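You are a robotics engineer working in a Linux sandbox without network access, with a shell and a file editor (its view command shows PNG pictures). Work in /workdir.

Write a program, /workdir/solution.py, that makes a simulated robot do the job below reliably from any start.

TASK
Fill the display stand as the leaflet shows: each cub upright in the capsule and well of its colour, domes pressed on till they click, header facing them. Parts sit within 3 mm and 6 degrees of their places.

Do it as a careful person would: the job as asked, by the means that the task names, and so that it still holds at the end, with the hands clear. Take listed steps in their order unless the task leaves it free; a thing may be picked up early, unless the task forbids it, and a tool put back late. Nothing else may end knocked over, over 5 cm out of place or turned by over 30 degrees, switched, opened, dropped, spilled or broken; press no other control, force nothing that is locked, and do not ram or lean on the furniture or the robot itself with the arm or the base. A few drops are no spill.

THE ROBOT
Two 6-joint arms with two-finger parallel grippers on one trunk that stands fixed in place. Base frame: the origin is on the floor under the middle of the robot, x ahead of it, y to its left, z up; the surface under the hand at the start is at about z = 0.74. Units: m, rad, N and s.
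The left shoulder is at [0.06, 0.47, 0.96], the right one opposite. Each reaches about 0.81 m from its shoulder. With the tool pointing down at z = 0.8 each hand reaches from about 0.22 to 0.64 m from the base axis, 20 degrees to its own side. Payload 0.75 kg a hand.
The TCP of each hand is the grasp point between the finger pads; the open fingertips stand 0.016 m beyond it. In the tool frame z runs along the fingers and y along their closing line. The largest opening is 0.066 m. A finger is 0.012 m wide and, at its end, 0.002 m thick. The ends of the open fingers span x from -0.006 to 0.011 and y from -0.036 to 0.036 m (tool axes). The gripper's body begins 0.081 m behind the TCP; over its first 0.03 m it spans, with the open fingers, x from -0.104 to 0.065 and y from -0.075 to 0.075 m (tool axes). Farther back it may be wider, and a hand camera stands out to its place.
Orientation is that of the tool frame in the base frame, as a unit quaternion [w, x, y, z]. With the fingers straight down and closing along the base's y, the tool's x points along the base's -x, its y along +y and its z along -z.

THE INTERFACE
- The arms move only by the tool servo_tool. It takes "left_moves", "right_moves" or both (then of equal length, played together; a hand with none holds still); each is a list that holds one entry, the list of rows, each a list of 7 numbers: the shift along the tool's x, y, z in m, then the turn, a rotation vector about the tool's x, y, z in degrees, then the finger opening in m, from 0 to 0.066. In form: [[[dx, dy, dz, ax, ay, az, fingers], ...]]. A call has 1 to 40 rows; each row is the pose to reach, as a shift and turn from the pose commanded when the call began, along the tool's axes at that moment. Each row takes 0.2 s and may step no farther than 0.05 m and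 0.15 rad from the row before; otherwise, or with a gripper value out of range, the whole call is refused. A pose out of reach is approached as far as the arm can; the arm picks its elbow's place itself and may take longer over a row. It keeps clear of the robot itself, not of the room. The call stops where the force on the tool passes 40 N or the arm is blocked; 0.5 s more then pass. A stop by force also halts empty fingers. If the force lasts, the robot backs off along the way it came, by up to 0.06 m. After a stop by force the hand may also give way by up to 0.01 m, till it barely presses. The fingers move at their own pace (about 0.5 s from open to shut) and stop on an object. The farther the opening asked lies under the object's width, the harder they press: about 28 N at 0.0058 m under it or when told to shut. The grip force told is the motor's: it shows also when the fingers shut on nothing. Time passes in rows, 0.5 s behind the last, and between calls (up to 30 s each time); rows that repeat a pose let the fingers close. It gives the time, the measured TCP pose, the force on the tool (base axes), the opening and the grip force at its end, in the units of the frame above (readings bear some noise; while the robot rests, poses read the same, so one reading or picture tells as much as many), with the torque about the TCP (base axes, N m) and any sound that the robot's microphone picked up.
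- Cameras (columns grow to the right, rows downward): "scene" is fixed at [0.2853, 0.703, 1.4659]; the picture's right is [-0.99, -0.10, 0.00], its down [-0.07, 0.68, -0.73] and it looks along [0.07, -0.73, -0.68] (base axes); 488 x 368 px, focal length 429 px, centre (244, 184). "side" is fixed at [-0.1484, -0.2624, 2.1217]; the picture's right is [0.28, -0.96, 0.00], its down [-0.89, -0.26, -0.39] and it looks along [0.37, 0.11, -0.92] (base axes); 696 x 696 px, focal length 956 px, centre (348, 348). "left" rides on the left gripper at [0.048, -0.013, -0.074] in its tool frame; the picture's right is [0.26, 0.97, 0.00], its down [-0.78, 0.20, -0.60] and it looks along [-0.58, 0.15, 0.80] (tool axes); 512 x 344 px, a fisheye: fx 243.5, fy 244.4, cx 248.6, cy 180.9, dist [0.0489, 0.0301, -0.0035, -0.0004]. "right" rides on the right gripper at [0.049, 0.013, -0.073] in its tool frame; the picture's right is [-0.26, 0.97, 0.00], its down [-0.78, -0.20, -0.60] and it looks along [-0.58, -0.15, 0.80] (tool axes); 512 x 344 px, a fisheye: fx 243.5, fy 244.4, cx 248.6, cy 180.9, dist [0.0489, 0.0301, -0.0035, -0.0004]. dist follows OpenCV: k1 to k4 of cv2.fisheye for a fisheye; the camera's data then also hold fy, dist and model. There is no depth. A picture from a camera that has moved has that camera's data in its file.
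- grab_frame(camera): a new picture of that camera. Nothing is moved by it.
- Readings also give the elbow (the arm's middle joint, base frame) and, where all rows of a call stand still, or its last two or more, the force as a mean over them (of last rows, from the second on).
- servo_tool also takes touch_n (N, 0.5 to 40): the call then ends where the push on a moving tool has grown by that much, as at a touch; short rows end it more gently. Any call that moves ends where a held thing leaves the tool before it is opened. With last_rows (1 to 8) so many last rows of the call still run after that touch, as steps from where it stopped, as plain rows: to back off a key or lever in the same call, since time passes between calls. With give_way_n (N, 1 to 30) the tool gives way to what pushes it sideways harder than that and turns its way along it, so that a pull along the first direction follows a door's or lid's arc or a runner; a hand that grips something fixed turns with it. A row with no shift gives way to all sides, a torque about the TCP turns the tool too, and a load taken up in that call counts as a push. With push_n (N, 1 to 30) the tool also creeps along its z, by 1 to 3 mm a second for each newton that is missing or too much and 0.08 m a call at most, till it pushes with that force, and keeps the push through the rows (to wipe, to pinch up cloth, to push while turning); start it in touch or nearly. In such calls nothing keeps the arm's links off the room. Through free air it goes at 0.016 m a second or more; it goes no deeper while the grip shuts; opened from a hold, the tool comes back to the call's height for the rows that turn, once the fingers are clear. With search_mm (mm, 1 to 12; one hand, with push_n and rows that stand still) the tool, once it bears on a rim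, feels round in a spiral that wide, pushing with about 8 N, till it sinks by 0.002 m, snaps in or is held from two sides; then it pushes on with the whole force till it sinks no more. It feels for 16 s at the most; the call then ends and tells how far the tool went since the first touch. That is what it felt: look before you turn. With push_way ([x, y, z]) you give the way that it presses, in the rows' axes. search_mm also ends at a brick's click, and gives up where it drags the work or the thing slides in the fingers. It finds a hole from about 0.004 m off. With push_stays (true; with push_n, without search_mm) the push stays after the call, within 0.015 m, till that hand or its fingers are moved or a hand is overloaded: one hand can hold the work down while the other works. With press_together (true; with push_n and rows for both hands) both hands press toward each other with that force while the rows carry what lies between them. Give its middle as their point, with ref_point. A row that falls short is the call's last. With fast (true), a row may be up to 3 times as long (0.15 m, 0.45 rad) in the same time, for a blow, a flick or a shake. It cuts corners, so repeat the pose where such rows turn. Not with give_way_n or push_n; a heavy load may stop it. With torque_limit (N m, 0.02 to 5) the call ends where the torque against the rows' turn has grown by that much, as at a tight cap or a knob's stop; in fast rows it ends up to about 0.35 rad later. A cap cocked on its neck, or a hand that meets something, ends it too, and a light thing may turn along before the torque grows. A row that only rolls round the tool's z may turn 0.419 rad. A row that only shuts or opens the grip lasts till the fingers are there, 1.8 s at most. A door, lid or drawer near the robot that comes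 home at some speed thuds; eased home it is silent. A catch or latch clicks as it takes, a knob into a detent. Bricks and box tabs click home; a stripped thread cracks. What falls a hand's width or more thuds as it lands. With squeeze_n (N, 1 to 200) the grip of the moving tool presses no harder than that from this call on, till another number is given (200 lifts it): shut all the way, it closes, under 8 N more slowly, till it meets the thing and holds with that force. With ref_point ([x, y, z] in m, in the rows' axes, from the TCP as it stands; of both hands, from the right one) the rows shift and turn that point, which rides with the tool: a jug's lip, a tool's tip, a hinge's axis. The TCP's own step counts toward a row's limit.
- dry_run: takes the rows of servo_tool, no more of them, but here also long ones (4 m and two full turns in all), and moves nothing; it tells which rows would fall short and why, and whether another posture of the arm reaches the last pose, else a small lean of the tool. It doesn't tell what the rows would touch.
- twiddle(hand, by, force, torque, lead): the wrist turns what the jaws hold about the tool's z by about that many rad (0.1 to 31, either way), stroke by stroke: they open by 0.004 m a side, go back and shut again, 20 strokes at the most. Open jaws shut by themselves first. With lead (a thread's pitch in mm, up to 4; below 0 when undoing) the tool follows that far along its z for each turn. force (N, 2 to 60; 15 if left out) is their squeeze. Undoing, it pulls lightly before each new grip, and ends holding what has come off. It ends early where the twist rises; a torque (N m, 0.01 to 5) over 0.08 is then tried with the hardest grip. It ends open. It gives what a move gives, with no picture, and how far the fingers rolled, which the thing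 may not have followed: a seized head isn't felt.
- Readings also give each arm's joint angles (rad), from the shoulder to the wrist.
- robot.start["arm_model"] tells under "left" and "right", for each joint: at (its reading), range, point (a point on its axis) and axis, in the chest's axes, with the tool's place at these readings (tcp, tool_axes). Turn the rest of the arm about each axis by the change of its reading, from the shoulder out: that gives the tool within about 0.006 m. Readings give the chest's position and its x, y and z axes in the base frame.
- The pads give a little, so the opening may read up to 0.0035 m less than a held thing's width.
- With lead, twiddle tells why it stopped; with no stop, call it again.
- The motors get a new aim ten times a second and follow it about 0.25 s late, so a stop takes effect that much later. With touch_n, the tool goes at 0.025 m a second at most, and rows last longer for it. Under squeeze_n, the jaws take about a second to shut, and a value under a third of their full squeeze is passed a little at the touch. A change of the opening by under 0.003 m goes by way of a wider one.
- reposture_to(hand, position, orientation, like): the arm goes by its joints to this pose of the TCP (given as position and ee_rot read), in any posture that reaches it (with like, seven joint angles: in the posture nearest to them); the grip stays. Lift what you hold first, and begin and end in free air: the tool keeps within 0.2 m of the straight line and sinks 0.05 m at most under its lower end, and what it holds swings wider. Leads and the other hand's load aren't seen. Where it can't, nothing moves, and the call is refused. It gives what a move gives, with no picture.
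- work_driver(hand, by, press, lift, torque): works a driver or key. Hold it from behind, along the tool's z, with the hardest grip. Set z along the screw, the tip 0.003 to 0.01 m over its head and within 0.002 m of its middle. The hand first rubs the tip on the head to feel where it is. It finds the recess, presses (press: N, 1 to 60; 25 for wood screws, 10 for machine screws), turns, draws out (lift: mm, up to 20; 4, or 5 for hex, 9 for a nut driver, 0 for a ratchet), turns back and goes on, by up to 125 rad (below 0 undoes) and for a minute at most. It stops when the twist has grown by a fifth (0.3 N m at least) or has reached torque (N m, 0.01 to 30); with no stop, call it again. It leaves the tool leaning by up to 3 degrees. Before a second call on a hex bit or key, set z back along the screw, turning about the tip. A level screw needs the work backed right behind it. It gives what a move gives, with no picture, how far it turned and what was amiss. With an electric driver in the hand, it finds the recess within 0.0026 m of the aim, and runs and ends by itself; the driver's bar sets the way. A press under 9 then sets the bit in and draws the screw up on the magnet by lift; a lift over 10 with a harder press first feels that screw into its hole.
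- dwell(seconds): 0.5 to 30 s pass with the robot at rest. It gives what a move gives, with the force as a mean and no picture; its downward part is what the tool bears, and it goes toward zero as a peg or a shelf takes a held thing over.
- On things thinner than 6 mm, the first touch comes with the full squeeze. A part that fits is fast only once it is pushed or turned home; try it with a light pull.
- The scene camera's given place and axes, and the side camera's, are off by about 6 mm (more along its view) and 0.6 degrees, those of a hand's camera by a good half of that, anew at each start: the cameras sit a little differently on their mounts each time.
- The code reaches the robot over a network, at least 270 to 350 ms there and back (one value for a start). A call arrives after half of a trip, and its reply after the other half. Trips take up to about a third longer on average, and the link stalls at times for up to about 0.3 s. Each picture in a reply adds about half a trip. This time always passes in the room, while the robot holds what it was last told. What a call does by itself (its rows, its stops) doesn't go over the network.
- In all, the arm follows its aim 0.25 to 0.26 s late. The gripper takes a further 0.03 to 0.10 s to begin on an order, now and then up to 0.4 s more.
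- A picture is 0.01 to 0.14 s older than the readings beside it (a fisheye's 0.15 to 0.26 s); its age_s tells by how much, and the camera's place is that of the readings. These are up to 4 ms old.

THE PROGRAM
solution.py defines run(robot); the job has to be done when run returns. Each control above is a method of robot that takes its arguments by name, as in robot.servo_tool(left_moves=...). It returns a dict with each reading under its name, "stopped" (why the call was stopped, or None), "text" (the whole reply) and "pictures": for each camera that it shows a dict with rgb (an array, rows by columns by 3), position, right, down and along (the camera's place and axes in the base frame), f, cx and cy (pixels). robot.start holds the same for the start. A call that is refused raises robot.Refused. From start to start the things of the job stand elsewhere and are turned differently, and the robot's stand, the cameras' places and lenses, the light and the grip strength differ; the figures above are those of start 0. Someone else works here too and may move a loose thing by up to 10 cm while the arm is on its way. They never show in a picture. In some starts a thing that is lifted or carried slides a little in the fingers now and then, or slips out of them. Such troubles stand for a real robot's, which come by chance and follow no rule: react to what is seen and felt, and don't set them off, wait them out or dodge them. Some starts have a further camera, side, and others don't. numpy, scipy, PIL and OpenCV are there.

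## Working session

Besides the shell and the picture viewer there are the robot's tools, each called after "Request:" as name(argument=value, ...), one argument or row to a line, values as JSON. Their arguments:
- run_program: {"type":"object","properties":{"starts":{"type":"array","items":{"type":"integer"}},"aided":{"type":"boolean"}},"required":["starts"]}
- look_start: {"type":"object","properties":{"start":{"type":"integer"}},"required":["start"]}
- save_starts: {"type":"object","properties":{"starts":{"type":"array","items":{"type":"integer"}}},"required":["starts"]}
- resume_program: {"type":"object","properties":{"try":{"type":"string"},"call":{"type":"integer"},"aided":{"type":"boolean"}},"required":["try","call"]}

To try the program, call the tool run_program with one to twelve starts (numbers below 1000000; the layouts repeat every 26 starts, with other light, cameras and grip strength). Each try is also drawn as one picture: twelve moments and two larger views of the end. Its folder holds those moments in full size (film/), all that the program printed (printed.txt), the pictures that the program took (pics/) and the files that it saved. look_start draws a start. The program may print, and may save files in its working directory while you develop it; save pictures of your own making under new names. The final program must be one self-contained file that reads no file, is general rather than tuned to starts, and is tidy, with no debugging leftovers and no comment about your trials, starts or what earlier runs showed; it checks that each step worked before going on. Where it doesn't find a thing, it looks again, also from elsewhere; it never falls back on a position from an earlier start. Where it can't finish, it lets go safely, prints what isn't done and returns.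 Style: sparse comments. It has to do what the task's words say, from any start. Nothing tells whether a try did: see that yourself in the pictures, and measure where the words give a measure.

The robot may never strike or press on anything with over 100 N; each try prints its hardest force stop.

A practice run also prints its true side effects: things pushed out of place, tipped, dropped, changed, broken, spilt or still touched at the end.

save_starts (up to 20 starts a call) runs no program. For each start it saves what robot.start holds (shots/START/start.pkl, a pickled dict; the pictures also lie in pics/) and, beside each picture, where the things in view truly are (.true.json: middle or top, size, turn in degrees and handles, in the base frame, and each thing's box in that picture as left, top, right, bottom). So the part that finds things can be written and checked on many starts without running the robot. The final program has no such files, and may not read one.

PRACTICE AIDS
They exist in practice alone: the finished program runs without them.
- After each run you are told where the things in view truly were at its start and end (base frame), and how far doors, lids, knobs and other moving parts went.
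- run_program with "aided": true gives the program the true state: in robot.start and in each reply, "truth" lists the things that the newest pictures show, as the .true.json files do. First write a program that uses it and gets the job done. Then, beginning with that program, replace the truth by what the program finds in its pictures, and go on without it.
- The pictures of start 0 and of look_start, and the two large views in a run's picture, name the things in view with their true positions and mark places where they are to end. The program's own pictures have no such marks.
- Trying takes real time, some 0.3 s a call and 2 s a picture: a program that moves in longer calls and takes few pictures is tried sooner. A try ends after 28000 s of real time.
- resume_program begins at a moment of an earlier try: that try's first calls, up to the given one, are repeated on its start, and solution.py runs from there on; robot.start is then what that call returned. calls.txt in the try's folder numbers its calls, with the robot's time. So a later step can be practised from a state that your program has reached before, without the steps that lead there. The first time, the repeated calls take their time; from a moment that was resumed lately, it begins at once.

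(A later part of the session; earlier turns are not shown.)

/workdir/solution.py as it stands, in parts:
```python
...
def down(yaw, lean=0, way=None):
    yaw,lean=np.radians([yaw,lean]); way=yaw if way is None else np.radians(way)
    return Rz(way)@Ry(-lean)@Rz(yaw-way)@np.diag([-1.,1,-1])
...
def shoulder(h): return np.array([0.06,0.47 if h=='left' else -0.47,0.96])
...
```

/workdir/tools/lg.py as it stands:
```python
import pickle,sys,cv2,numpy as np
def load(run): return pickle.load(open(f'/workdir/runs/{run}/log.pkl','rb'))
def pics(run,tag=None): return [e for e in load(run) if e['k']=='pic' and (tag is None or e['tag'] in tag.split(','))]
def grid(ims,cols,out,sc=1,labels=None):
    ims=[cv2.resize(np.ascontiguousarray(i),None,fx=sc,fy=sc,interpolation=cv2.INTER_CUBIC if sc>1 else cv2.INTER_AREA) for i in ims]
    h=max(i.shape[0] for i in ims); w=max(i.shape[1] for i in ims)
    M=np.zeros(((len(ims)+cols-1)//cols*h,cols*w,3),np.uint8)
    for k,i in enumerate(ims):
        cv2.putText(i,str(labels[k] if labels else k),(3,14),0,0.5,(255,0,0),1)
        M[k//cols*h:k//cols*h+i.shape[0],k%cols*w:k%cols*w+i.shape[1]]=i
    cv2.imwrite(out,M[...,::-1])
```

View /workdir/v/a.png

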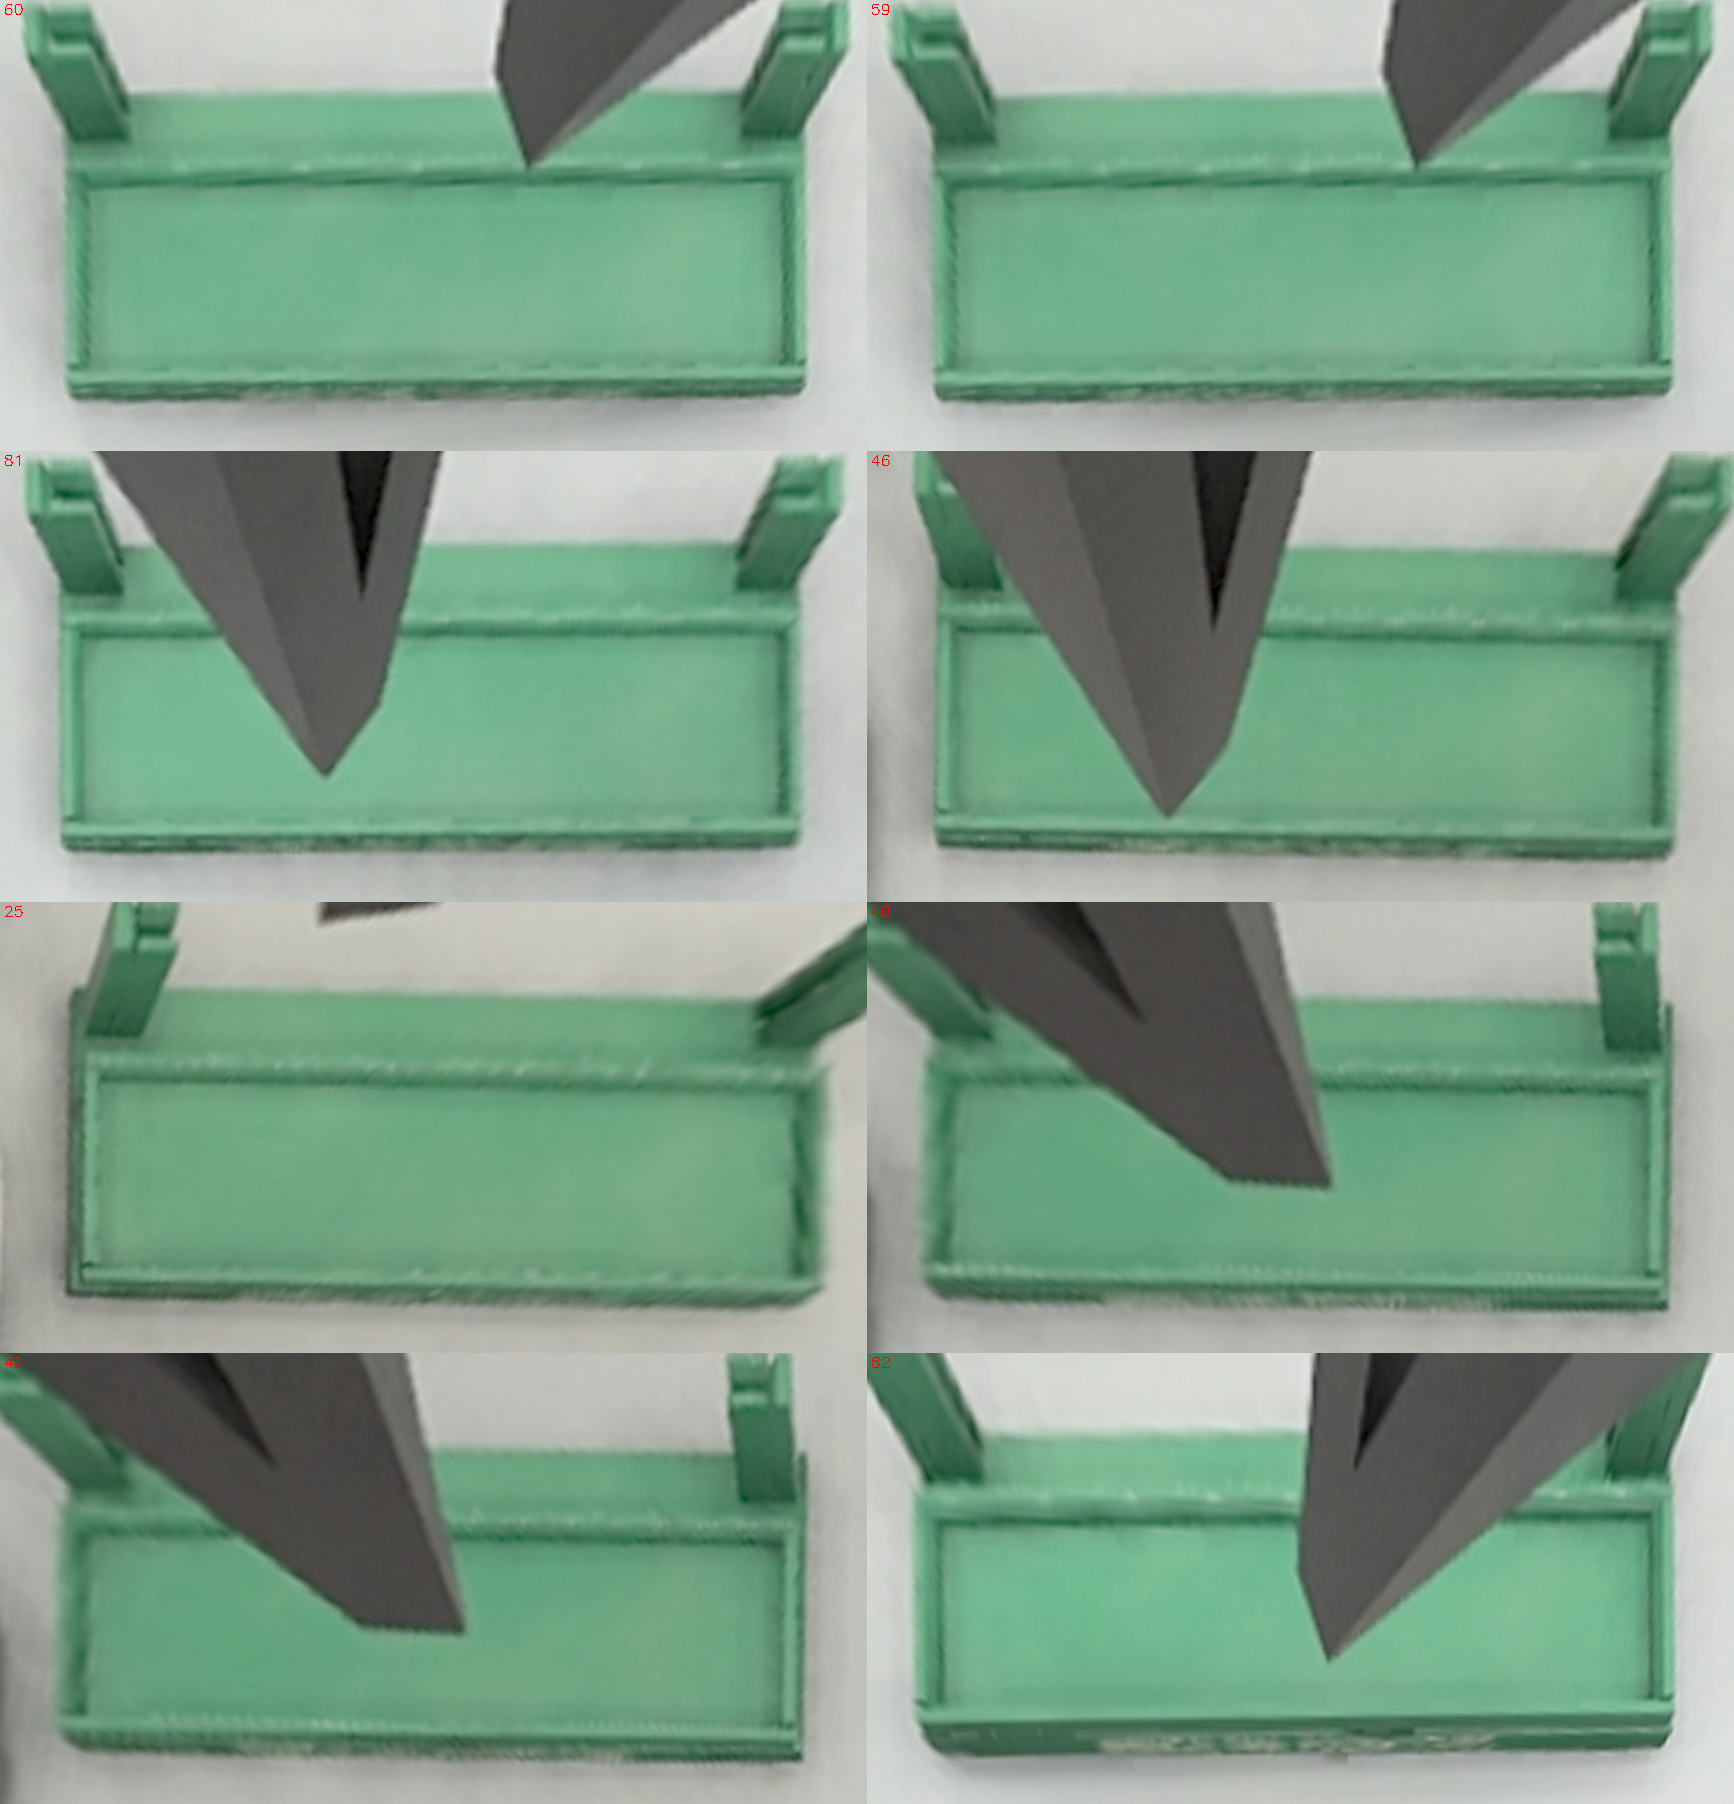

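```bash
cd /workdir; cat > src/a_geom.py <<'E'
"""Fills the capsule display stand: insert, cups, cubs, domes and header card, in the leaflet's order."""
import itertools

import cv2
import numpy as np
from scipy import ndimage
from scipy.optimize import least_squares
from scipy.spatial.transform import Rotation

DEG = np.pi / 180
UP = np.array([0.0, 0.0, 1.0])
TABLE = 0.74
norm = np.linalg.norm


class Trouble(Exception):
    """A step did not work."""


# ---------------------------------------------------------------- geometry

def rx(a):
    c, s = np.cos(a), np.sin(a)
    return np.array([[1, 0, 0], [0, c, -s], [0, s, c]])


def ry(a):
    c, s = np.cos(a), np.sin(a)
    return np.array([[c, 0, s], [0, 1, 0], [-s, 0, c]])


def rz(a):
    c, s = np.cos(a), np.sin(a)
    return np.array([[c, -s, 0], [s, c, 0], [0, 0, 1]])


def pose(p=(0, 0, 0), rot=None):
    T = np.eye(4)
    T[:3, 3] = p
    if rot is not None:
        T[:3, :3] = rot
    return T


def flat(x, y, yaw=0.0, z=TABLE):
    return pose((x, y, z), rz(yaw))


def inv(T):
    return pose(-T[:3, :3].T @ T[:3, 3], T[:3, :3].T)


def apply(T, points):
    return np.asarray(points) @ T[:3, :3].T + T[:3, 3]


def turn(vector):
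    return cv2.Rodrigues(np.asarray(vector, float))[0]


def turn_vector(rot):
    return Rotation.from_matrix(rot).as_rotvec()


def twist(x):
    return pose(x[:3], turn(x[3:6]))


def untwist(T):
    return np.r_[T[:3, 3], turn_vector(T[:3, :3])]


def shifted(T, by):
    return pose(T[:3, 3] + by, T[:3, :3])


def yaw_of(T):
    return np.arctan2(T[1, 0], T[0, 0])


def tilt_of(T):
    return np.arccos(np.clip(T[2, 2], -1, 1))


def wrap(a):
    return (a + np.pi) % (2 * np.pi) - np.pi


def unit(v):
    return v / (norm(v, axis=-1, keepdims=True) + 1e-12)


def pointing(heading, lean=0.0):
    """Tool axes: fingers down and leaning towards heading, the camera behind them."""
    return rz(heading) @ ry(np.pi - lean)

E
cat > src/b_arm.py <<'E'

# ---------------------------------------------------------------- arms

UPPER_ARM, ELBOW_BEND = np.hypot(0.3, 0.05955), np.arctan2(0.05955, 0.3)
FOREARM, HAND = 0.3, 0.1998
OPEN = 0.066
TIP = 0.016
JOINT_LOW = np.array([-2.0, -1.6, 0.42, -1.9, 0.25, -2.9])
JOINT_HIGH = np.array([2.0, 1.16, 2.9, 1.9, 2.1, 2.9])
# Friction: how far the command leads a joint that moves up, and one that moves down.
LEAD_UP = np.array([0.22, 0.2, 0.6, 0.2, 0.1, 0.4]) * DEG
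LEAD_DOWN = np.array([-0.22, -0.85, -0.25, -0.2, -0.15, -0.4]) * DEG


class Arm:
    """One arm. Joint vectors are true angles, mirrored on the left so that both arms share one model."""

    def __init__(self, robot, side):
        self.robot, self.side = robot, side
        start = robot.start
        self.mirror = np.array([-1, 1, 1, -1, 1, -1] if side == "left" else [1] * 6)
        self.shoulder = np.round(np.add(start["chest position"], start["arm_model"][side]["point"][1]), 3)
        self.offset = np.zeros(6)
        self.read(start)
        self.resync()
        self.opening = OPEN
        self.given_mount = inv(self.fk(self.motor)) @ camera_pose(start["pictures"][side])
        self.mount = self.given_mount

    def fk(self, q):
        upper = rz(q[0]) @ ry(q[1] + ELBOW_BEND)
        fore = rz(q[0]) @ ry(q[1] + q[2])
        rot = fore @ rz(q[3]) @ ry(q[4]) @ rz(q[5])
        return pose(self.shoulder + upper[:, 2] * UPPER_ARM + fore[:, 2] * FOREARM + rot[:, 2] * HAND, rot)

    def ik(self, T):
        w = T[:3, 3] - T[:3, 2] * HAND - self.shoulder
        far = np.sqrt(w @ w)
        if not 0.1 < far < UPPER_ARM + FOREARM:
            return None
        swing = np.arctan2(w[1], w[0])
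        lift = np.arctan2(np.hypot(w[0], w[1]), w[2])
        lift -= np.arccos((UPPER_ARM ** 2 + far ** 2 - FOREARM ** 2) / (2 * UPPER_ARM * far))
        bend = np.pi - np.arccos((UPPER_ARM ** 2 + FOREARM ** 2 - far ** 2) / (2 * UPPER_ARM * FOREARM))
        m = (rz(swing) @ ry(lift + bend)).T @ T[:3, :3]
        return np.array([swing, lift - ELBOW_BEND, bend + ELBOW_BEND, np.arctan2(m[1, 2], m[0, 2]),
                         np.arccos(np.clip(m[2, 2], -1, 1)), np.arctan2(m[2, 1], -m[2, 0])])

    def slack(self, q):
        """The least distance to a joint's working limit."""
        if q is None:
            return -1.0
        motor = q - self.offset
        return min((motor - JOINT_LOW).min(), (JOINT_HIGH - motor).min())

    def jacobian(self, q):
        here = self.fk(q)[:3, 3]
        return np.array([self.fk(q + 1e-5 * e)[:3, 3] - here for e in np.eye(6)]).T / 1e-5

    def bearing(self, point):
        return np.arctan2(point[1] - self.shoulder[1], point[0] - self.shoulder[0])

    def read(self, reply):
        """Takes over the readings; the finer position reading refines the coarse joint readings."""
        q = np.delete(reply[self.side + "_joint angles"], 2) * self.mirror
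        J = self.jacobian(q)
        miss = reply[self.side + "_position"] - self.fk(q)[:3, 3]
        self.motor = q + J.T @ np.linalg.solve(J @ J.T + 0.02 * np.eye(3), miss)
        self.gap = reply[self.side + "_finger_gap"]
        self.force = np.array(reply[self.side + "_force"])

    def resync(self):
        self.command, self.going = self.motor.copy(), np.zeros(6)

    @property
    def q(self):
        return self.motor + self.offset

    @property
    def tcp(self):
        return self.fk(self.q)

    def line(self, q, goal, step=0.01):
        """Joint vectors along a straight line from q to a pose, or None where it leaves the reach."""
        end = self.ik(goal)
        if self.slack(end) < -0.06:
            return None
        start = self.fk(q)
        count = int(max(norm(goal[:3, 3] - start[:3, 3]) / step, np.abs(end - q).max() / (10 * step))) + 1
        path = []
        for s in np.arange(1, count + 1) / count:
            axis = unit(start[:3, 2] * (1 - s) + goal[:3, 2] * s)
            side = unit(np.cross(axis, (1.0, 0, 0) if abs(axis[0]) < 0.9 else UP))
            rot = np.c_[np.cross(side, axis), side, axis]
            point = self.ik(pose(start[:3, 3] * (1 - s) + goal[:3, 3] * s, rot))
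            if point is None:
                return None
            point[5] = q[5] * (1 - s) + end[5] * s
            if self.slack(point) < min(-0.06, self.slack(q) - 0.03):
                return None
            path.append(point)
        return path

    def send(self, commands, opening=None, **options):
        """Plays commanded joint vectors as rows. Returns the last reply."""
        self.opening = self.opening if opening is None else float(np.clip(opening, 0, OPEN))
        while commands:
            base = inv(self.fk(self.command))
            rows = []
            for q in commands[:40]:
                x = untwist(base @ self.fk(q))
                if norm(x[3:]) > 2.6:
                    break
                rows.append([*x[:3].tolist(), *np.degrees(x[3:]).tolist(), self.opening])
            reply = self.robot.servo_tool(**{self.side + "_moves": [rows]}, **options)
            self.read(reply)
            self.command, commands = commands[len(rows) - 1], commands[len(rows):]
            self.reply = reply
            if reply["stopped"]:
                self.resync()
                break
        return self.reply

    def follow(self, path, speed=0.03, opening=None, rest=1, **options):
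        """Follows true joint vectors at speed metres a row, with the command ahead by the friction."""
        path = np.array([self.q] + list(path)) - self.offset
        poses = [self.fk(q) for q in path]
        steps = [untwist(inv(a) @ b) for a, b in zip(poses, poses[1:])]
        along = np.r_[0, np.cumsum([max(norm(x[:3]) / speed, norm(x[3:]) / min(0.1, 5 * speed), 1e-6) for x in steps])]
        s = np.linspace(0, 1, int(np.ceil(along[-1] * 1.3)) + 1)[1:]
        s = 0.6 * s * s * (3 - 2 * s) + 0.4 * s
        points = np.array([np.interp(s * along[-1], along, joint) for joint in path.T]).T
        lead, going, last, commands = self.command - self.motor, self.going.copy(), self.motor.copy(), []
        for q in points:
            moves = np.abs(q - last) > 0.03 * DEG
            way = np.where(moves, np.sign(q - last), going)
            usual = np.where(way > 0, LEAD_UP, LEAD_DOWN)
            lead = np.where(moves & (going == 0), usual, lead + (way - going) / 2 * (LEAD_UP - LEAD_DOWN))
            going, last = way, np.where(moves, q, last)
            commands.append(q + lead)
        self.going = going
        return self.send(commands + commands[-1:] * rest, opening, **options)

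    def move(self, goal, speed=0.03, opening=None, **options):
        path = self.line(self.q, goal)
        if path is None:
            raise Trouble("a pose is out of reach")
        return self.follow(path, speed, opening, **options)

    def settle(self, goal, within=0.0005, tries=4):
        """Corrects what friction has left between the hand and a pose."""
        for _ in range(tries):
            miss = untwist(inv(goal) @ self.tcp)
            if norm(miss[:3]) < within and norm(miss[3:]) < 8 * within:
                break
            self.move(goal)

    def grip(self, opening, rows=3, **options):
        return self.send([self.command] * rows, opening, **options)

E
cat > exp/cam_stub.py <<'E'
def camera_pose(picture):
    u, _, v = np.linalg.svd(np.c_[picture["right"], picture["down"], picture["along"]])
    return pose(picture["position"], u @ v)
import pickle
LOG=[]
def save(): pickle.dump(LOG,open('log.pkl','wb'))
def snap(A,tag='',cam=None):
    o=A.robot.grab_frame(camera=cam or A.side)
    LOG.append(dict(k='pic',h=A.side,q=A.motor,tag=tag,pic=o['pictures'][cam or A.side],g=A.gap,truth=o.get('truth')))
E
cat > exp/e3.py <<'E'
def run(robot):
    try: main(robot)
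    finally: save()
def main(robot):
    rng=np.random.default_rng(0)
    T={t['name']:t for t in robot.start['truth']}
    L=Arm(robot,'left'); R=Arm(robot,'right')
    park={'left':pose([0.3,0.45,1.0],pointing(0)),'right':pose([0.3,-0.45,1.0],pointing(0))}
    def go(A,G):
        o=A.move(G)
        if o['stopped']: print(o['stopped'])
    def look(A,c,h,views,tag):
        az=A.bearing(c)
        for dy,lean,hh in views:
            Rr=pointing(az+dy*DEG,lean*DEG); p=np.array([c[0],c[1],h+hh]); p[:2]-=Rr[:2,2]*hh*0.8
            G=pose(p,Rr)
            if A.slack(A.ik(G))<0: print('skip',tag,dy,lean); continue
            if norm(A.tcp[:2,3]-p[:2])>0.05:
                try:
                    go(A,shifted(A.tcp,[0,0,0.89-A.tcp[2,3]])); go(A,shifted(G,[0,0,0.89-p[2]]))
                except Trouble: print('trouble',tag); continue
            go(A,G); snap(A,tag)
    go(R,park['right'])
    s=T['display stand']; c=np.array(s['centre']); Rs=rz(s['yaw']*DEG)
    ci=np.array(T['well insert']['centre'])
    look(L,ci,0.754,[(0,0,0.04),(60,0,0.04),(0,25,0.06),(50,0,0.15),(120,0,0.1),(-40,0,0.1),(50,-15,0.08),(40,15,0.1)],'insert')
    for n in range(8):
        G=pose(ci+[0,0,0.08]+rng.uniform(-1,1,3)*(0.02 if n<4 else 0.003),pointing(0)); E=[]
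        for k in range(4):
            L.move(G); x=untwist(inv(G)@L.tcp); E.append('%.1f/%.2f'%(norm(x[:3])*1e3,norm(x[3:])/DEG))
        print(E)
    look(L,c,0.76,[(0,0,0.1),(60,0,0.1),(0,20,0.1),(0,10,0.04),(-50,0,0.04),(100,0,0.04),(50,10,0.02),(-100,0,0.04)],'stand')
    look(L,c+Rs@[-0.1,-0.035,0],0.755,[(0,0,0.025),(50,0,0.025),(-45,0,0.025),(-45,20,0.025),(45,20,0.025)],'corner')
    look(L,c+Rs@[-0.1,0.035,0],0.778,[(0,0,0.025),(50,0,0.025),(-45,0,0.025),(135,0,0.025),(-120,0,0.025),(-45,-20,0.025),(50,-20,0.025)],'post')
    for n in ('blue cub','yellow cub','pink cub'):
        look(L,np.array(T[n]['centre']),0.776,[(0,0,0.02),(90,0,0.02),(-90,0,0.02),(0,-25,0.02),(50,30,0.012),(-50,30,0.012),(100,30,0.012),(-100,30,0.012)],n)
    look(L,np.array(T['header card']['centre']),0.856,[(0,0,0.05),(0,25,0.05),(80,0,0.05),(-80,0,0.05)],'card')
    go(L,pose([0.33,0.1,0.97],pointing(0)))
    for hd in(0,90,-90):
        go(L,pose([0.33,0.1,0.97],pointing(hd*DEG)))
        go(R,pose([0.33,-0.15,0.99],pointing(90*DEG,40*DEG))); snap(R,'hand'); LOG[-1]['other']=L.tcp
    go(L,park['left'])
    for p,lean in (([0.50,-0.15,0.95],40),([0.53,-0.22,0.88],40),([0.55,0.0,0.9],50)):
        G=pose(p,pointing(25*DEG,lean*DEG))
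        if R.slack(R.ik(G))>0: go(R,G); snap(R,'leaflet')
E
cat src/a_geom.py src/b_arm.py exp/cam_stub.py exp/e3.py > solution.py
```

```text
(no output)
```

Request:
run_program(
  starts=[25],
  aided=true,
)

```text
start 25: the program crashed; ended at 386 s after 163 calls; force stops 0; side effects: none; picture: runs/007_start25/film.png
truly, at the start (base frame, m): display stand middle [0.366, 0.039, 0.759], turned -84.0 degrees; well insert middle [0.232, 0.008, 0.747], turned -93.0 degrees; header card middle [0.482, 0.307, 0.801], turned -88.0 degrees; pink capsule cup middle [0.413, -0.228, 0.755], turned -110.0 degrees; pink cub middle [0.21, 0.203, 0.758], turned -95.0 degrees; blue capsule cup middle [0.241, -0.3, 0.755], turned -111.0 degrees; blue cub middle [0.422, 0.216, 0.758], turned -85.0 degrees; yellow capsule cup middle [0.307, -0.384, 0.751], turned -78.0 degrees; yellow cub middle [0.492, 0.154, 0.758], turned 10.0 degrees; capsule dome middle [0.358, -0.124, 0.755], turned -146.0 degrees; capsule dome middle [0.313, -0.217, 0.759], turned -75.0 degrees; capsule dome middle [0.471, -0.056, 0.755], turned -38.0 degrees; cub tray middle [0.32, 0.3, 0.748], turned -90.0 degrees; card holder middle [0.481, 0.307, 0.752], turned -88.0 degrees; capsule tray middle [0.34, -0.25, 0.748], turned -90.0 degrees; leaflet middle [0.631, -0.092, 0.873], turned -87.0 degrees
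truly, at the end (base frame, m): display stand middle [0.366, 0.039, 0.759], turned -84.0 degrees; well insert middle [0.232, 0.008, 0.747], turned -93.0 degrees; header card middle [0.488, 0.343, 0.801], turned -74.0 degrees; pink capsule cup middle [0.413, -0.228, 0.755], turned -110.0 degrees; pink cub middle [0.21, 0.203, 0.758], turned -95.0 degrees; blue capsule cup middle [0.241, -0.3, 0.755], turned -111.0 degrees; blue cub middle [0.422, 0.216, 0.758], turned -85.0 degrees; yellow capsule cup middle [0.307, -0.384, 0.751], turned -78.0 degrees; yellow cub middle [0.492, 0.154, 0.758], turned 10.0 degrees; capsule dome middle [0.358, -0.124, 0.755], turned -146.0 degrees; capsule dome middle [0.313, -0.217, 0.759], turned -75.0 degrees; capsule dome middle [0.471, -0.056, 0.755], turned -38.0 degrees; cub tray middle [0.32, 0.3, 0.748], turned -90.0 degrees; card holder middle [0.495, 0.306, 0.752], turned -74.0 degrees; capsule tray middle [0.34, -0.25, 0.748], turned -90.0 degrees; drive gear middle [0.372, 0.695, 0.757], turned 30.0 degrees
['5.5/1.60', '1.5/0.31', '2.3/0.50', '3.0/0.49']
['4.1/0.52', '1.1/0.26', '0.4/0.27', '1.0/0.35']
['3.0/0.84', '1.1/0.38', '2.1/0.19', '1.5/0.19']
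['3.4/0.54', '0.8/0.48', '1.1/0.25', '2.5/0.30']
['4.5/0.17', '2.7/0.19', '1.6/0.39', '3.6/0.73']
['4.0/0.64', '0.7/0.40', '1.2/0.17', '4.3/0.18']
['6.8/0.68', '0.8/0.58', '1.1/0.22', '3.2/0.46']
['4.3/0.70', '1.8/0.33', '4.1/0.71', '1.9/0.50']
skip yellow cub 0 -25
Traceback (most recent call last):
  File "solution.py", line 267, in run
    try: main(robot)
         ~~~~^^^^^^^
  File "solution.py", line 302, in main
    look(L,np.array(T['header card']['centre']),0.856,[(0,0,0.05),(0,25,0.05),(80,0,0.05),(-80,0,0.05)],'card')
    ~~~~^^^^^^^^^^^^^^^^^^^^^^^^^^^^^^^^^^^^^^^^^^^^^^^^^^^^^^^^^^^^^^^^^^^^^^^^^^^^^^^^^^^^^^^^^^^^^^^^^^^^^^^
  File "solution.py", line 287, in look
    go(A,G); snap(A,tag)
    ~~^^^^^
  File "solution.py", line 275, in go
    o=A.move(G)
  File "solution.py", line 244, in move
    return self.follow(path, speed, opening, **options)
           ~~~~~~~~~~~^^^^^^^^^^^^^^^^^^^^^^^^^^^^^^^^^
  File "solution.py", line 238, in follow
    return self.send(commands + commands[-1:] * rest, opening, **options)
           ~~~~~~~~~^^^^^^^^^^^^^^^^^^^^^^^^^^^^^^^^^^^^^^^^^^^^^^^^^^^^^
  File "solution.py", line 211, in send
    reply = self.robot.servo_tool(**{self.side + "_moves": [rows]}, **options)
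Refused: row 14 steps farther than a row can; nothing moved
```

```bash
cd /workdir; cat > exp/e4.py <<'E'
def run(robot):
    try: main(robot)
    finally: save()
def main(robot):
    L=Arm(robot,'left'); R=Arm(robot,'right')
    R.move(pose([0.3,-0.45,1.0],pointing(0)))
    for p in ([0.36,0.03,0.90],[0.35,0.3,0.9]):
        L.move(pose(p,pointing(0)))
        base=L.command.copy()
        seq=list(np.arange(1,9)*0.25)+list(2-np.arange(1,17)*0.25)+list(-2+np.arange(1,9)*0.25)
        for d in seq:
            c=base+d*DEG*np.array([1,1,-1,1,1,1])
            L.send([c,c]); LOG.append(dict(k='st',c=c,q=L.motor.copy(),f=L.force,t=L.reply['time']))
    L.move(pose([0.33,0.1,0.97],pointing(0)))
    for hd in(0,90,-90):
        L.move(pose([0.33,0.1,0.97],pointing(hd*DEG)))
        R.move(pose([0.33,-0.15,0.99],pointing(90*DEG,40*DEG))); snap(R,'hand'); LOG[-1]['other']=L.tcp
    L.move(pose([0.3,0.45,1.0],pointing(0)))
    for p,lean in (([0.55,-0.15,0.95],40),([0.58,-0.25,0.88],40),([0.6,-0.1,0.9],50)):
        G=pose(p,pointing(25*DEG,lean*DEG))
        if R.slack(R.ik(G))>0: R.move(G); snap(R,'leaflet')
E
python3 - <<'E'
s=open('/workdir/src/b_arm.py').read()
old=s[s.index("        while commands:\n"):s.index("            reply = self.robot.servo_tool")]
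new='''        while commands:
            base, rows, last = inv(self.fk(self.command)), [], np.zeros(6)
            while len(rows) < min(40, len(commands)) and norm(last[3:]) < 2.4:
                k = len(rows)
                x = untwist(base @ self.fk(commands[k]))
                if norm(x[:3] - last[:3]) > 0.048 or norm(x[3:] - last[3:]) > 0.145:
                    commands.insert(k, (commands[k] + (commands[k - 1] if k else self.command)) / 2)
                    continue
                rows.append([*x[:3].tolist(), *np.degrees(x[3:]).tolist(), self.opening])
                last = x
'''
open('/workdir/src/b_arm.py','w').write(s.replace(old,new))
E
cat src/a_geom.py src/b_arm.py exp/cam_stub.py exp/e4.py > solution.py
python3 -c "
import sys; sys.path.insert(0,'tools')
from lg import *
g=lambda i:(255*(i/255.)**0.7).astype(np.uint8)
P=pics('007_start25','blue cub,yellow cub,pink cub')
def cr(i):
    f=i.astype(int); m=((f[...,2]-f[...,1]>40)&(f[...,0]-f[...,1]>20)&(f[...,2]>f[...,0])); m[:,:150]=0; m[:,350:]=0; m[260:]=0
    ys,xs=np.nonzero(m); x,y=(int(np.median(xs)),int(np.median(ys))) if len(xs) else (250,170)
    y=max(y,95); return g(i[y-95:y+25,x-50:x+50])[::-1,::-1]
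grid([cr(e['pic']['rgb']) for e in P],8,'v/b.png',2.3)
P=pics('007_start25','corner,post')
grid([g(e['pic']['rgb'][60:220,170:330]) for e in P],4,'v/a.png',2.7)
"
```

```text
(no output)
```

Request:
run_program(
  starts=[20],
)

```text
start 20: the program ran to its end; ended at 132 s after 85 calls; force stops 0; side effects: none; picture: runs/008_start20/film.png
truly, at the start (base frame, m): display stand middle [0.47, -0.019, 0.759], turned -85.0 degrees; well insert middle [0.312, 0.037, 0.747], turned 95.0 degrees; header card middle [0.646, 0.246, 0.801], turned -112.0 degrees; pink capsule cup middle [0.44, -0.262, 0.755], turned -90.0 degrees; pink cub middle [0.582, 0.037, 0.758], turned 63.0 degrees; blue capsule cup middle [0.375, -0.436, 0.751], turned -56.0 degrees; blue cub middle [0.532, 0.157, 0.758], turned 3.0 degrees; yellow capsule cup middle [0.44, -0.174, 0.751], turned -175.0 degrees; yellow cub middle [0.304, 0.299, 0.758], turned -56.0 degrees; capsule dome middle [0.364, -0.338, 0.759], turned -90.0 degrees; capsule dome middle [0.307, -0.148, 0.755], turned 139.0 degrees; capsule dome middle [0.486, -0.36, 0.759], turned -96.0 degrees; capsule tray middle [0.44, -0.3, 0.748], turned -90.0 degrees; cub tray middle [0.42, 0.25, 0.748], turned -90.0 degrees; leaflet middle [0.76, -0.128, 0.873], turned -83.0 degrees; card holder middle [0.645, 0.246, 0.752], turned -112.0 degrees
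truly, at the end (base frame, m): display stand middle [0.47, -0.019, 0.759], turned -85.0 degrees; well insert middle [0.312, 0.037, 0.747], turned 95.0 degrees; header card middle [0.646, 0.246, 0.801], turned -112.0 degrees; pink capsule cup middle [0.44, -0.262, 0.755], turned -90.0 degrees; pink cub middle [0.582, 0.037, 0.758], turned 63.0 degrees; blue capsule cup middle [0.375, -0.436, 0.751], turned -56.0 degrees; blue cub middle [0.532, 0.157, 0.758], turned 3.0 degrees; yellow capsule cup middle [0.44, -0.174, 0.751], turned -175.0 degrees; yellow cub middle [0.304, 0.299, 0.758], turned -56.0 degrees; capsule dome middle [0.364, -0.338, 0.759], turned -90.0 degrees; capsule dome middle [0.307, -0.148, 0.755], turned 139.0 degrees; capsule dome middle [0.486, -0.36, 0.759], turned -96.0 degrees; leaflet middle [0.76, -0.128, 0.873], turned -83.0 degrees; capsule tray middle [0.44, -0.3, 0.748], turned -90.0 degrees; road wheel middle [0.405, 0.649, 0.751], turned -90.0 degrees; cub tray middle [0.42, 0.25, 0.748], turned -90.0 degrees
```

View /workdir/v/b.png

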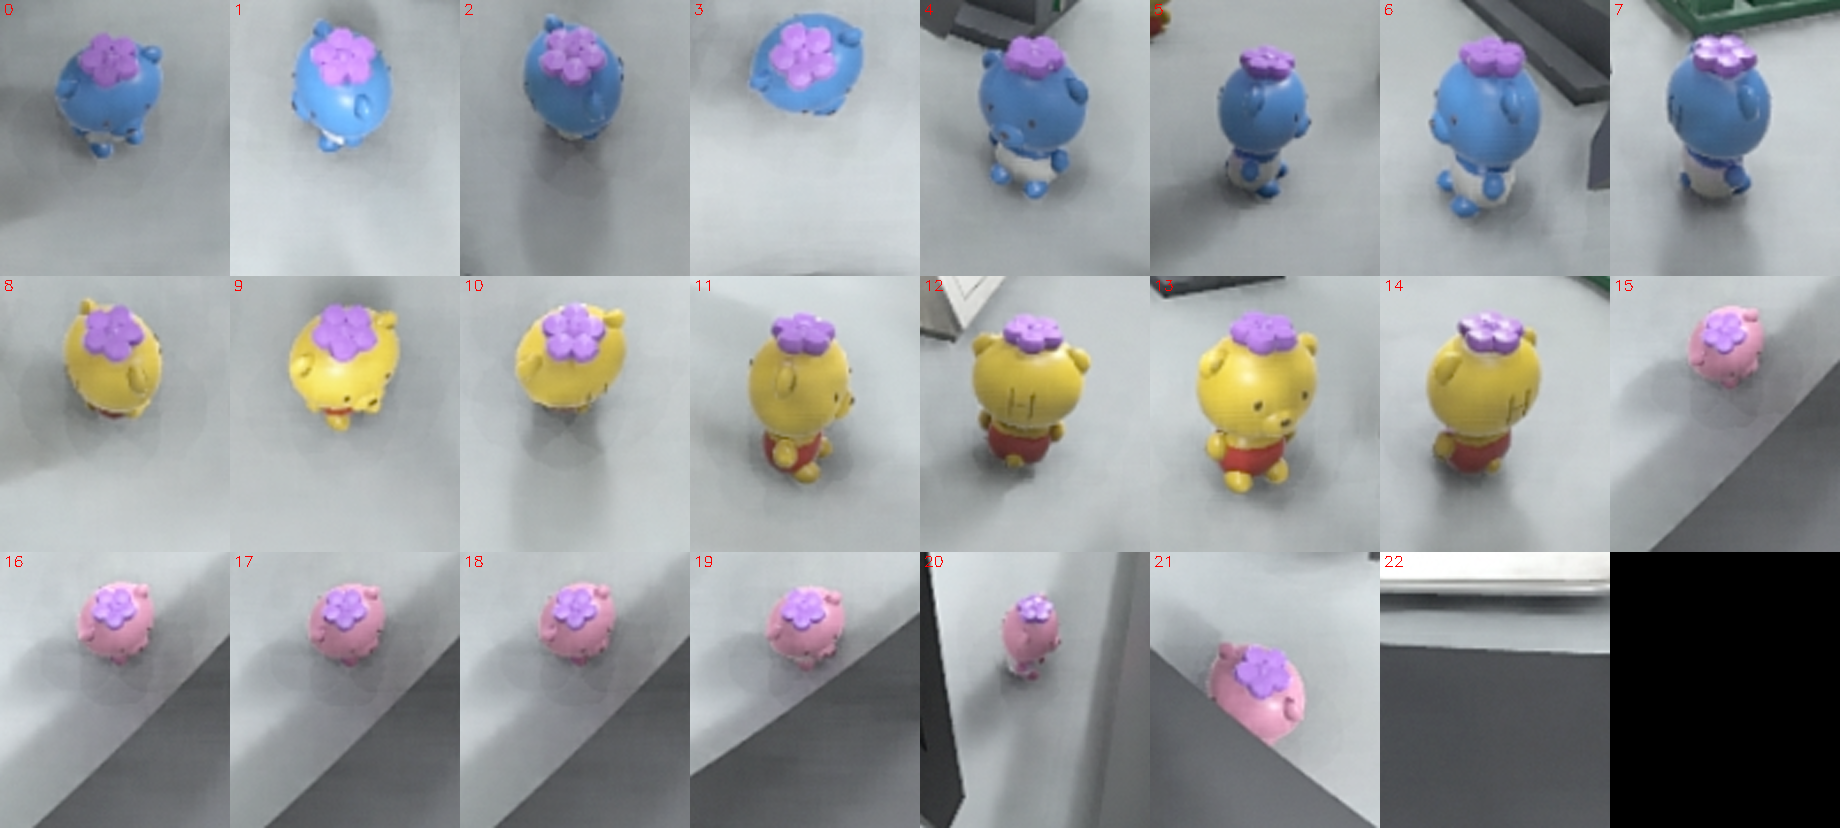

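View /workdir/v/a.png

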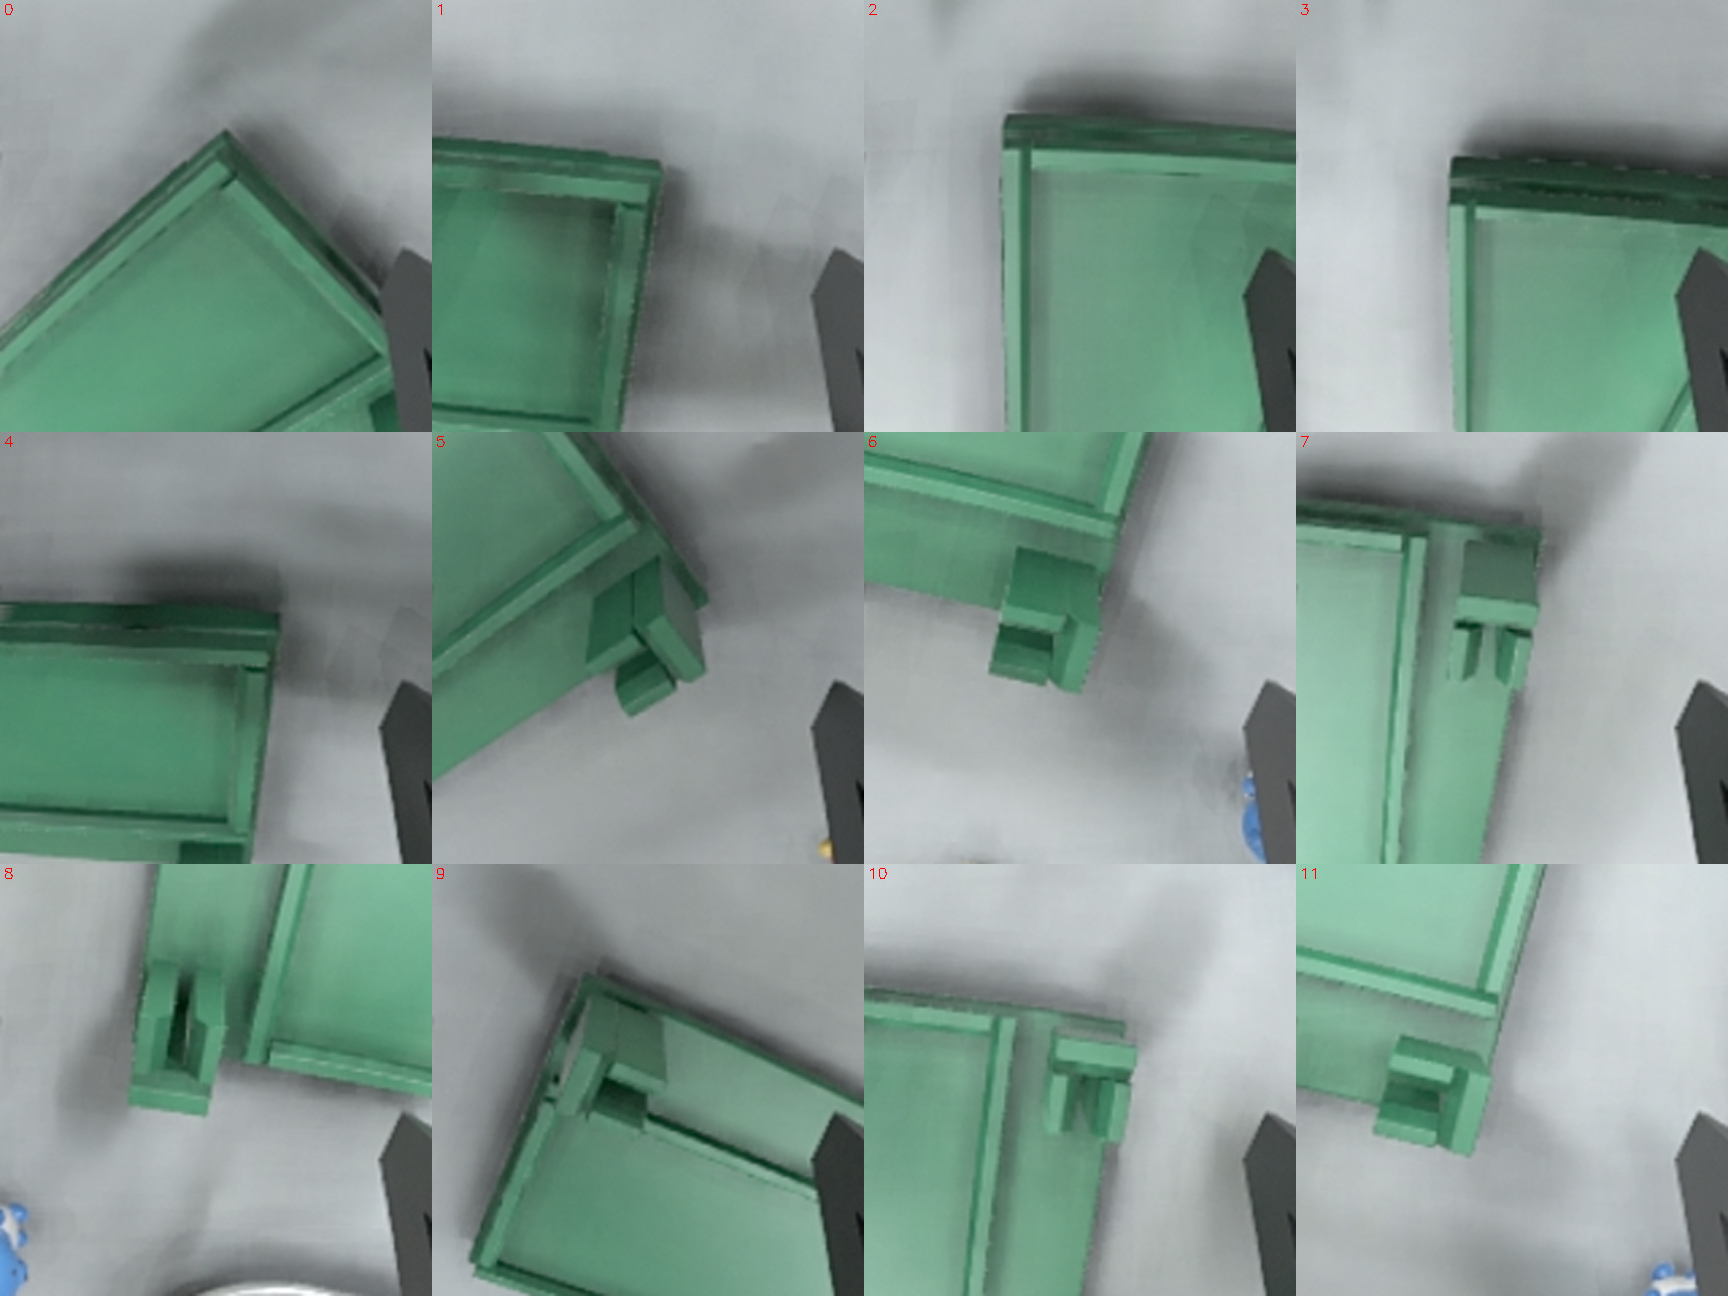

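```bash
cd /workdir; python3 -c "
import sys; sys.path.insert(0,'tools')
from lg import *
np.set_printoptions(precision=2,suppress=True,linewidth=200)
S=[e for e in load('008_start20') if e['k']=='st']
for a,b in zip(S[:32],S[32:]): print(np.degrees(a['c']-S[31]['c'])[0].round(2),np.degrees(a['q']-S[31]['c']),np.degrees(b['q']-S[63]['c']))
P=pics('008_start20')
g=lambda i:(255*(i/255.)**0.6).astype(np.uint8)
grid([g(e['pic']['rgb'][::-1,::-1]) for e in P],3,'v/a.png',1.2)
"
```

```text
0.25 [ 0.41 -0.16 -0.13  0.17  0.54  0.42] [-0.06  0.32 -0.02 -0.31 -0.32  0.21]
0.5 [ 0.37  0.31 -0.45  0.29  0.76  0.42] [ 0.23  0.33 -0.06 -0.03  0.45  0.49]
0.75 [ 0.45  0.38 -0.52  0.59  0.83  0.54] [ 0.51  0.32 -0.07  0.09  0.57  0.72]
1.0 [ 0.64  0.94 -1.22  1.09  1.67  0.71] [ 0.79  0.34 -0.19  0.2   0.65  1.41]
1.25 [ 0.89  0.92 -1.19  1.07  1.48  0.94] [ 1.13  0.4  -0.26  0.2   0.62  1.81]
1.5 [ 1.1   1.48 -1.78  1.7   2.07  1.11] [ 1.32  0.95 -0.82  0.49  1.28  1.93]
1.75 [ 1.41  1.48 -1.77  1.7   1.68  1.62] [ 1.49  1.24 -1.25  1.32  1.78  1.98]
2.0 [ 1.74  1.54 -1.83  1.78  1.94  1.91] [ 1.82  1.37 -1.34  1.28  1.79  2.33]
1.75 [ 1.75  1.72 -1.95  1.78  2.38  1.91] [ 1.82  1.37 -1.36  1.28  1.77  2.33]
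1.5 [ 1.73  1.69 -1.95  1.78  1.78  1.91] [ 1.86  1.39 -1.36  0.79  1.57  2.21]
1.25 [ 1.48  1.69 -1.93  1.5   1.79  1.74] [ 1.61  1.36 -1.33  0.78  1.17  1.93]
1.0 [ 1.32  1.67 -1.8   1.37  1.36  1.51] [ 1.55  1.33 -1.34  0.38  1.01  1.93]
0.75 [ 0.99  1.6  -0.9   0.82  0.58  1.22] [ 1.04  1.26 -1.01  0.32  0.63  1.41]
0.5 [ 0.76  1.6  -0.89  0.8   0.65  0.82] [ 1.05  1.21 -1.   -0.02  0.66  1.41]
0.25 [ 0.59  1.45 -0.72  0.38  0.29  0.59] [ 0.62  0.6  -0.55 -0.37  0.24  0.89]
0.0 [ 0.27  1.43 -0.73  0.41  0.35  0.31] [ 0.32  0.61 -0.54 -0.38  0.25  0.72]
-0.25 [ 0.13  1.21 -0.63  0.    0.16  0.19] [ 0.17  0.14 -0.15 -0.86 -0.21  0.49]
-0.5 [-0.14  0.86 -0.31 -0.39 -0.12  0.02] [-0.03  0.05  0.04 -1.16 -0.48  0.38]
-0.75 [-0.47  0.82 -0.25 -0.52 -0.15 -0.27] [-0.45 -0.23  0.28 -1.17 -0.73 -0.08]
-1.0 [-0.65  0.44  0.09 -0.91 -0.46 -0.5 ] [-0.56 -0.48  0.51 -1.57 -0.83 -0.08]
-1.25 [-0.84  0.26  0.14 -1.2  -0.69 -0.67] [-0.77 -0.9   1.06 -1.9  -1.52 -0.48]
-1.5 [-1.24 -0.02  0.54 -1.2  -1.09 -1.18] [-1.06 -1.    1.23 -2.08 -1.68 -0.71]
-1.75 [-1.3  -0.46  1.11 -1.58 -1.54 -1.3 ] [-1.39 -1.08  1.26 -2.1  -1.65 -1.  ]
-2.0 [-1.76 -0.59  1.15 -1.6  -1.55 -1.7 ] [-1.58 -1.54  1.69 -2.48 -2.24 -1.4 ]
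-1.75 [-1.76 -0.63  1.18 -1.6  -1.56 -1.7 ] [-1.58 -1.54  1.73 -2.31 -2.13 -1.4 ]
-1.5 [-1.75 -0.66  1.29 -1.31 -1.43 -1.7 ] [-1.61 -1.56  1.75 -2.09 -1.94 -1.23]
-1.25 [-1.59 -0.66  1.29 -1.3  -1.43 -1.47] [-1.57 -1.55  1.71 -1.9  -1.74 -1.23]
-1.0 [-1.31 -0.66  1.25 -1.07 -0.78 -1.3 ] [-1.46 -1.54  1.69 -1.56 -1.54 -1.11]
-0.75 [-1.05 -0.62  1.16 -0.79 -0.66 -1.07] [-1.1  -1.28  1.32 -1.29 -0.86 -0.88]
-0.5 [-0.85 -0.62  1.1  -0.52 -0.66 -0.9 ] [-0.78 -1.2   1.28 -1.16 -0.84 -0.19]
-0.25 [-0.53 -0.58  0.58 -0.27 -0.06 -0.61] [-0.55 -0.76  0.93 -0.88 -0.34 -0.02]
0.0 [-0.32 -0.36  0.38 -0.09 -0.06 -0.38] [-0.14 -0.62  0.75 -0.87 -0.33  0.38]
```

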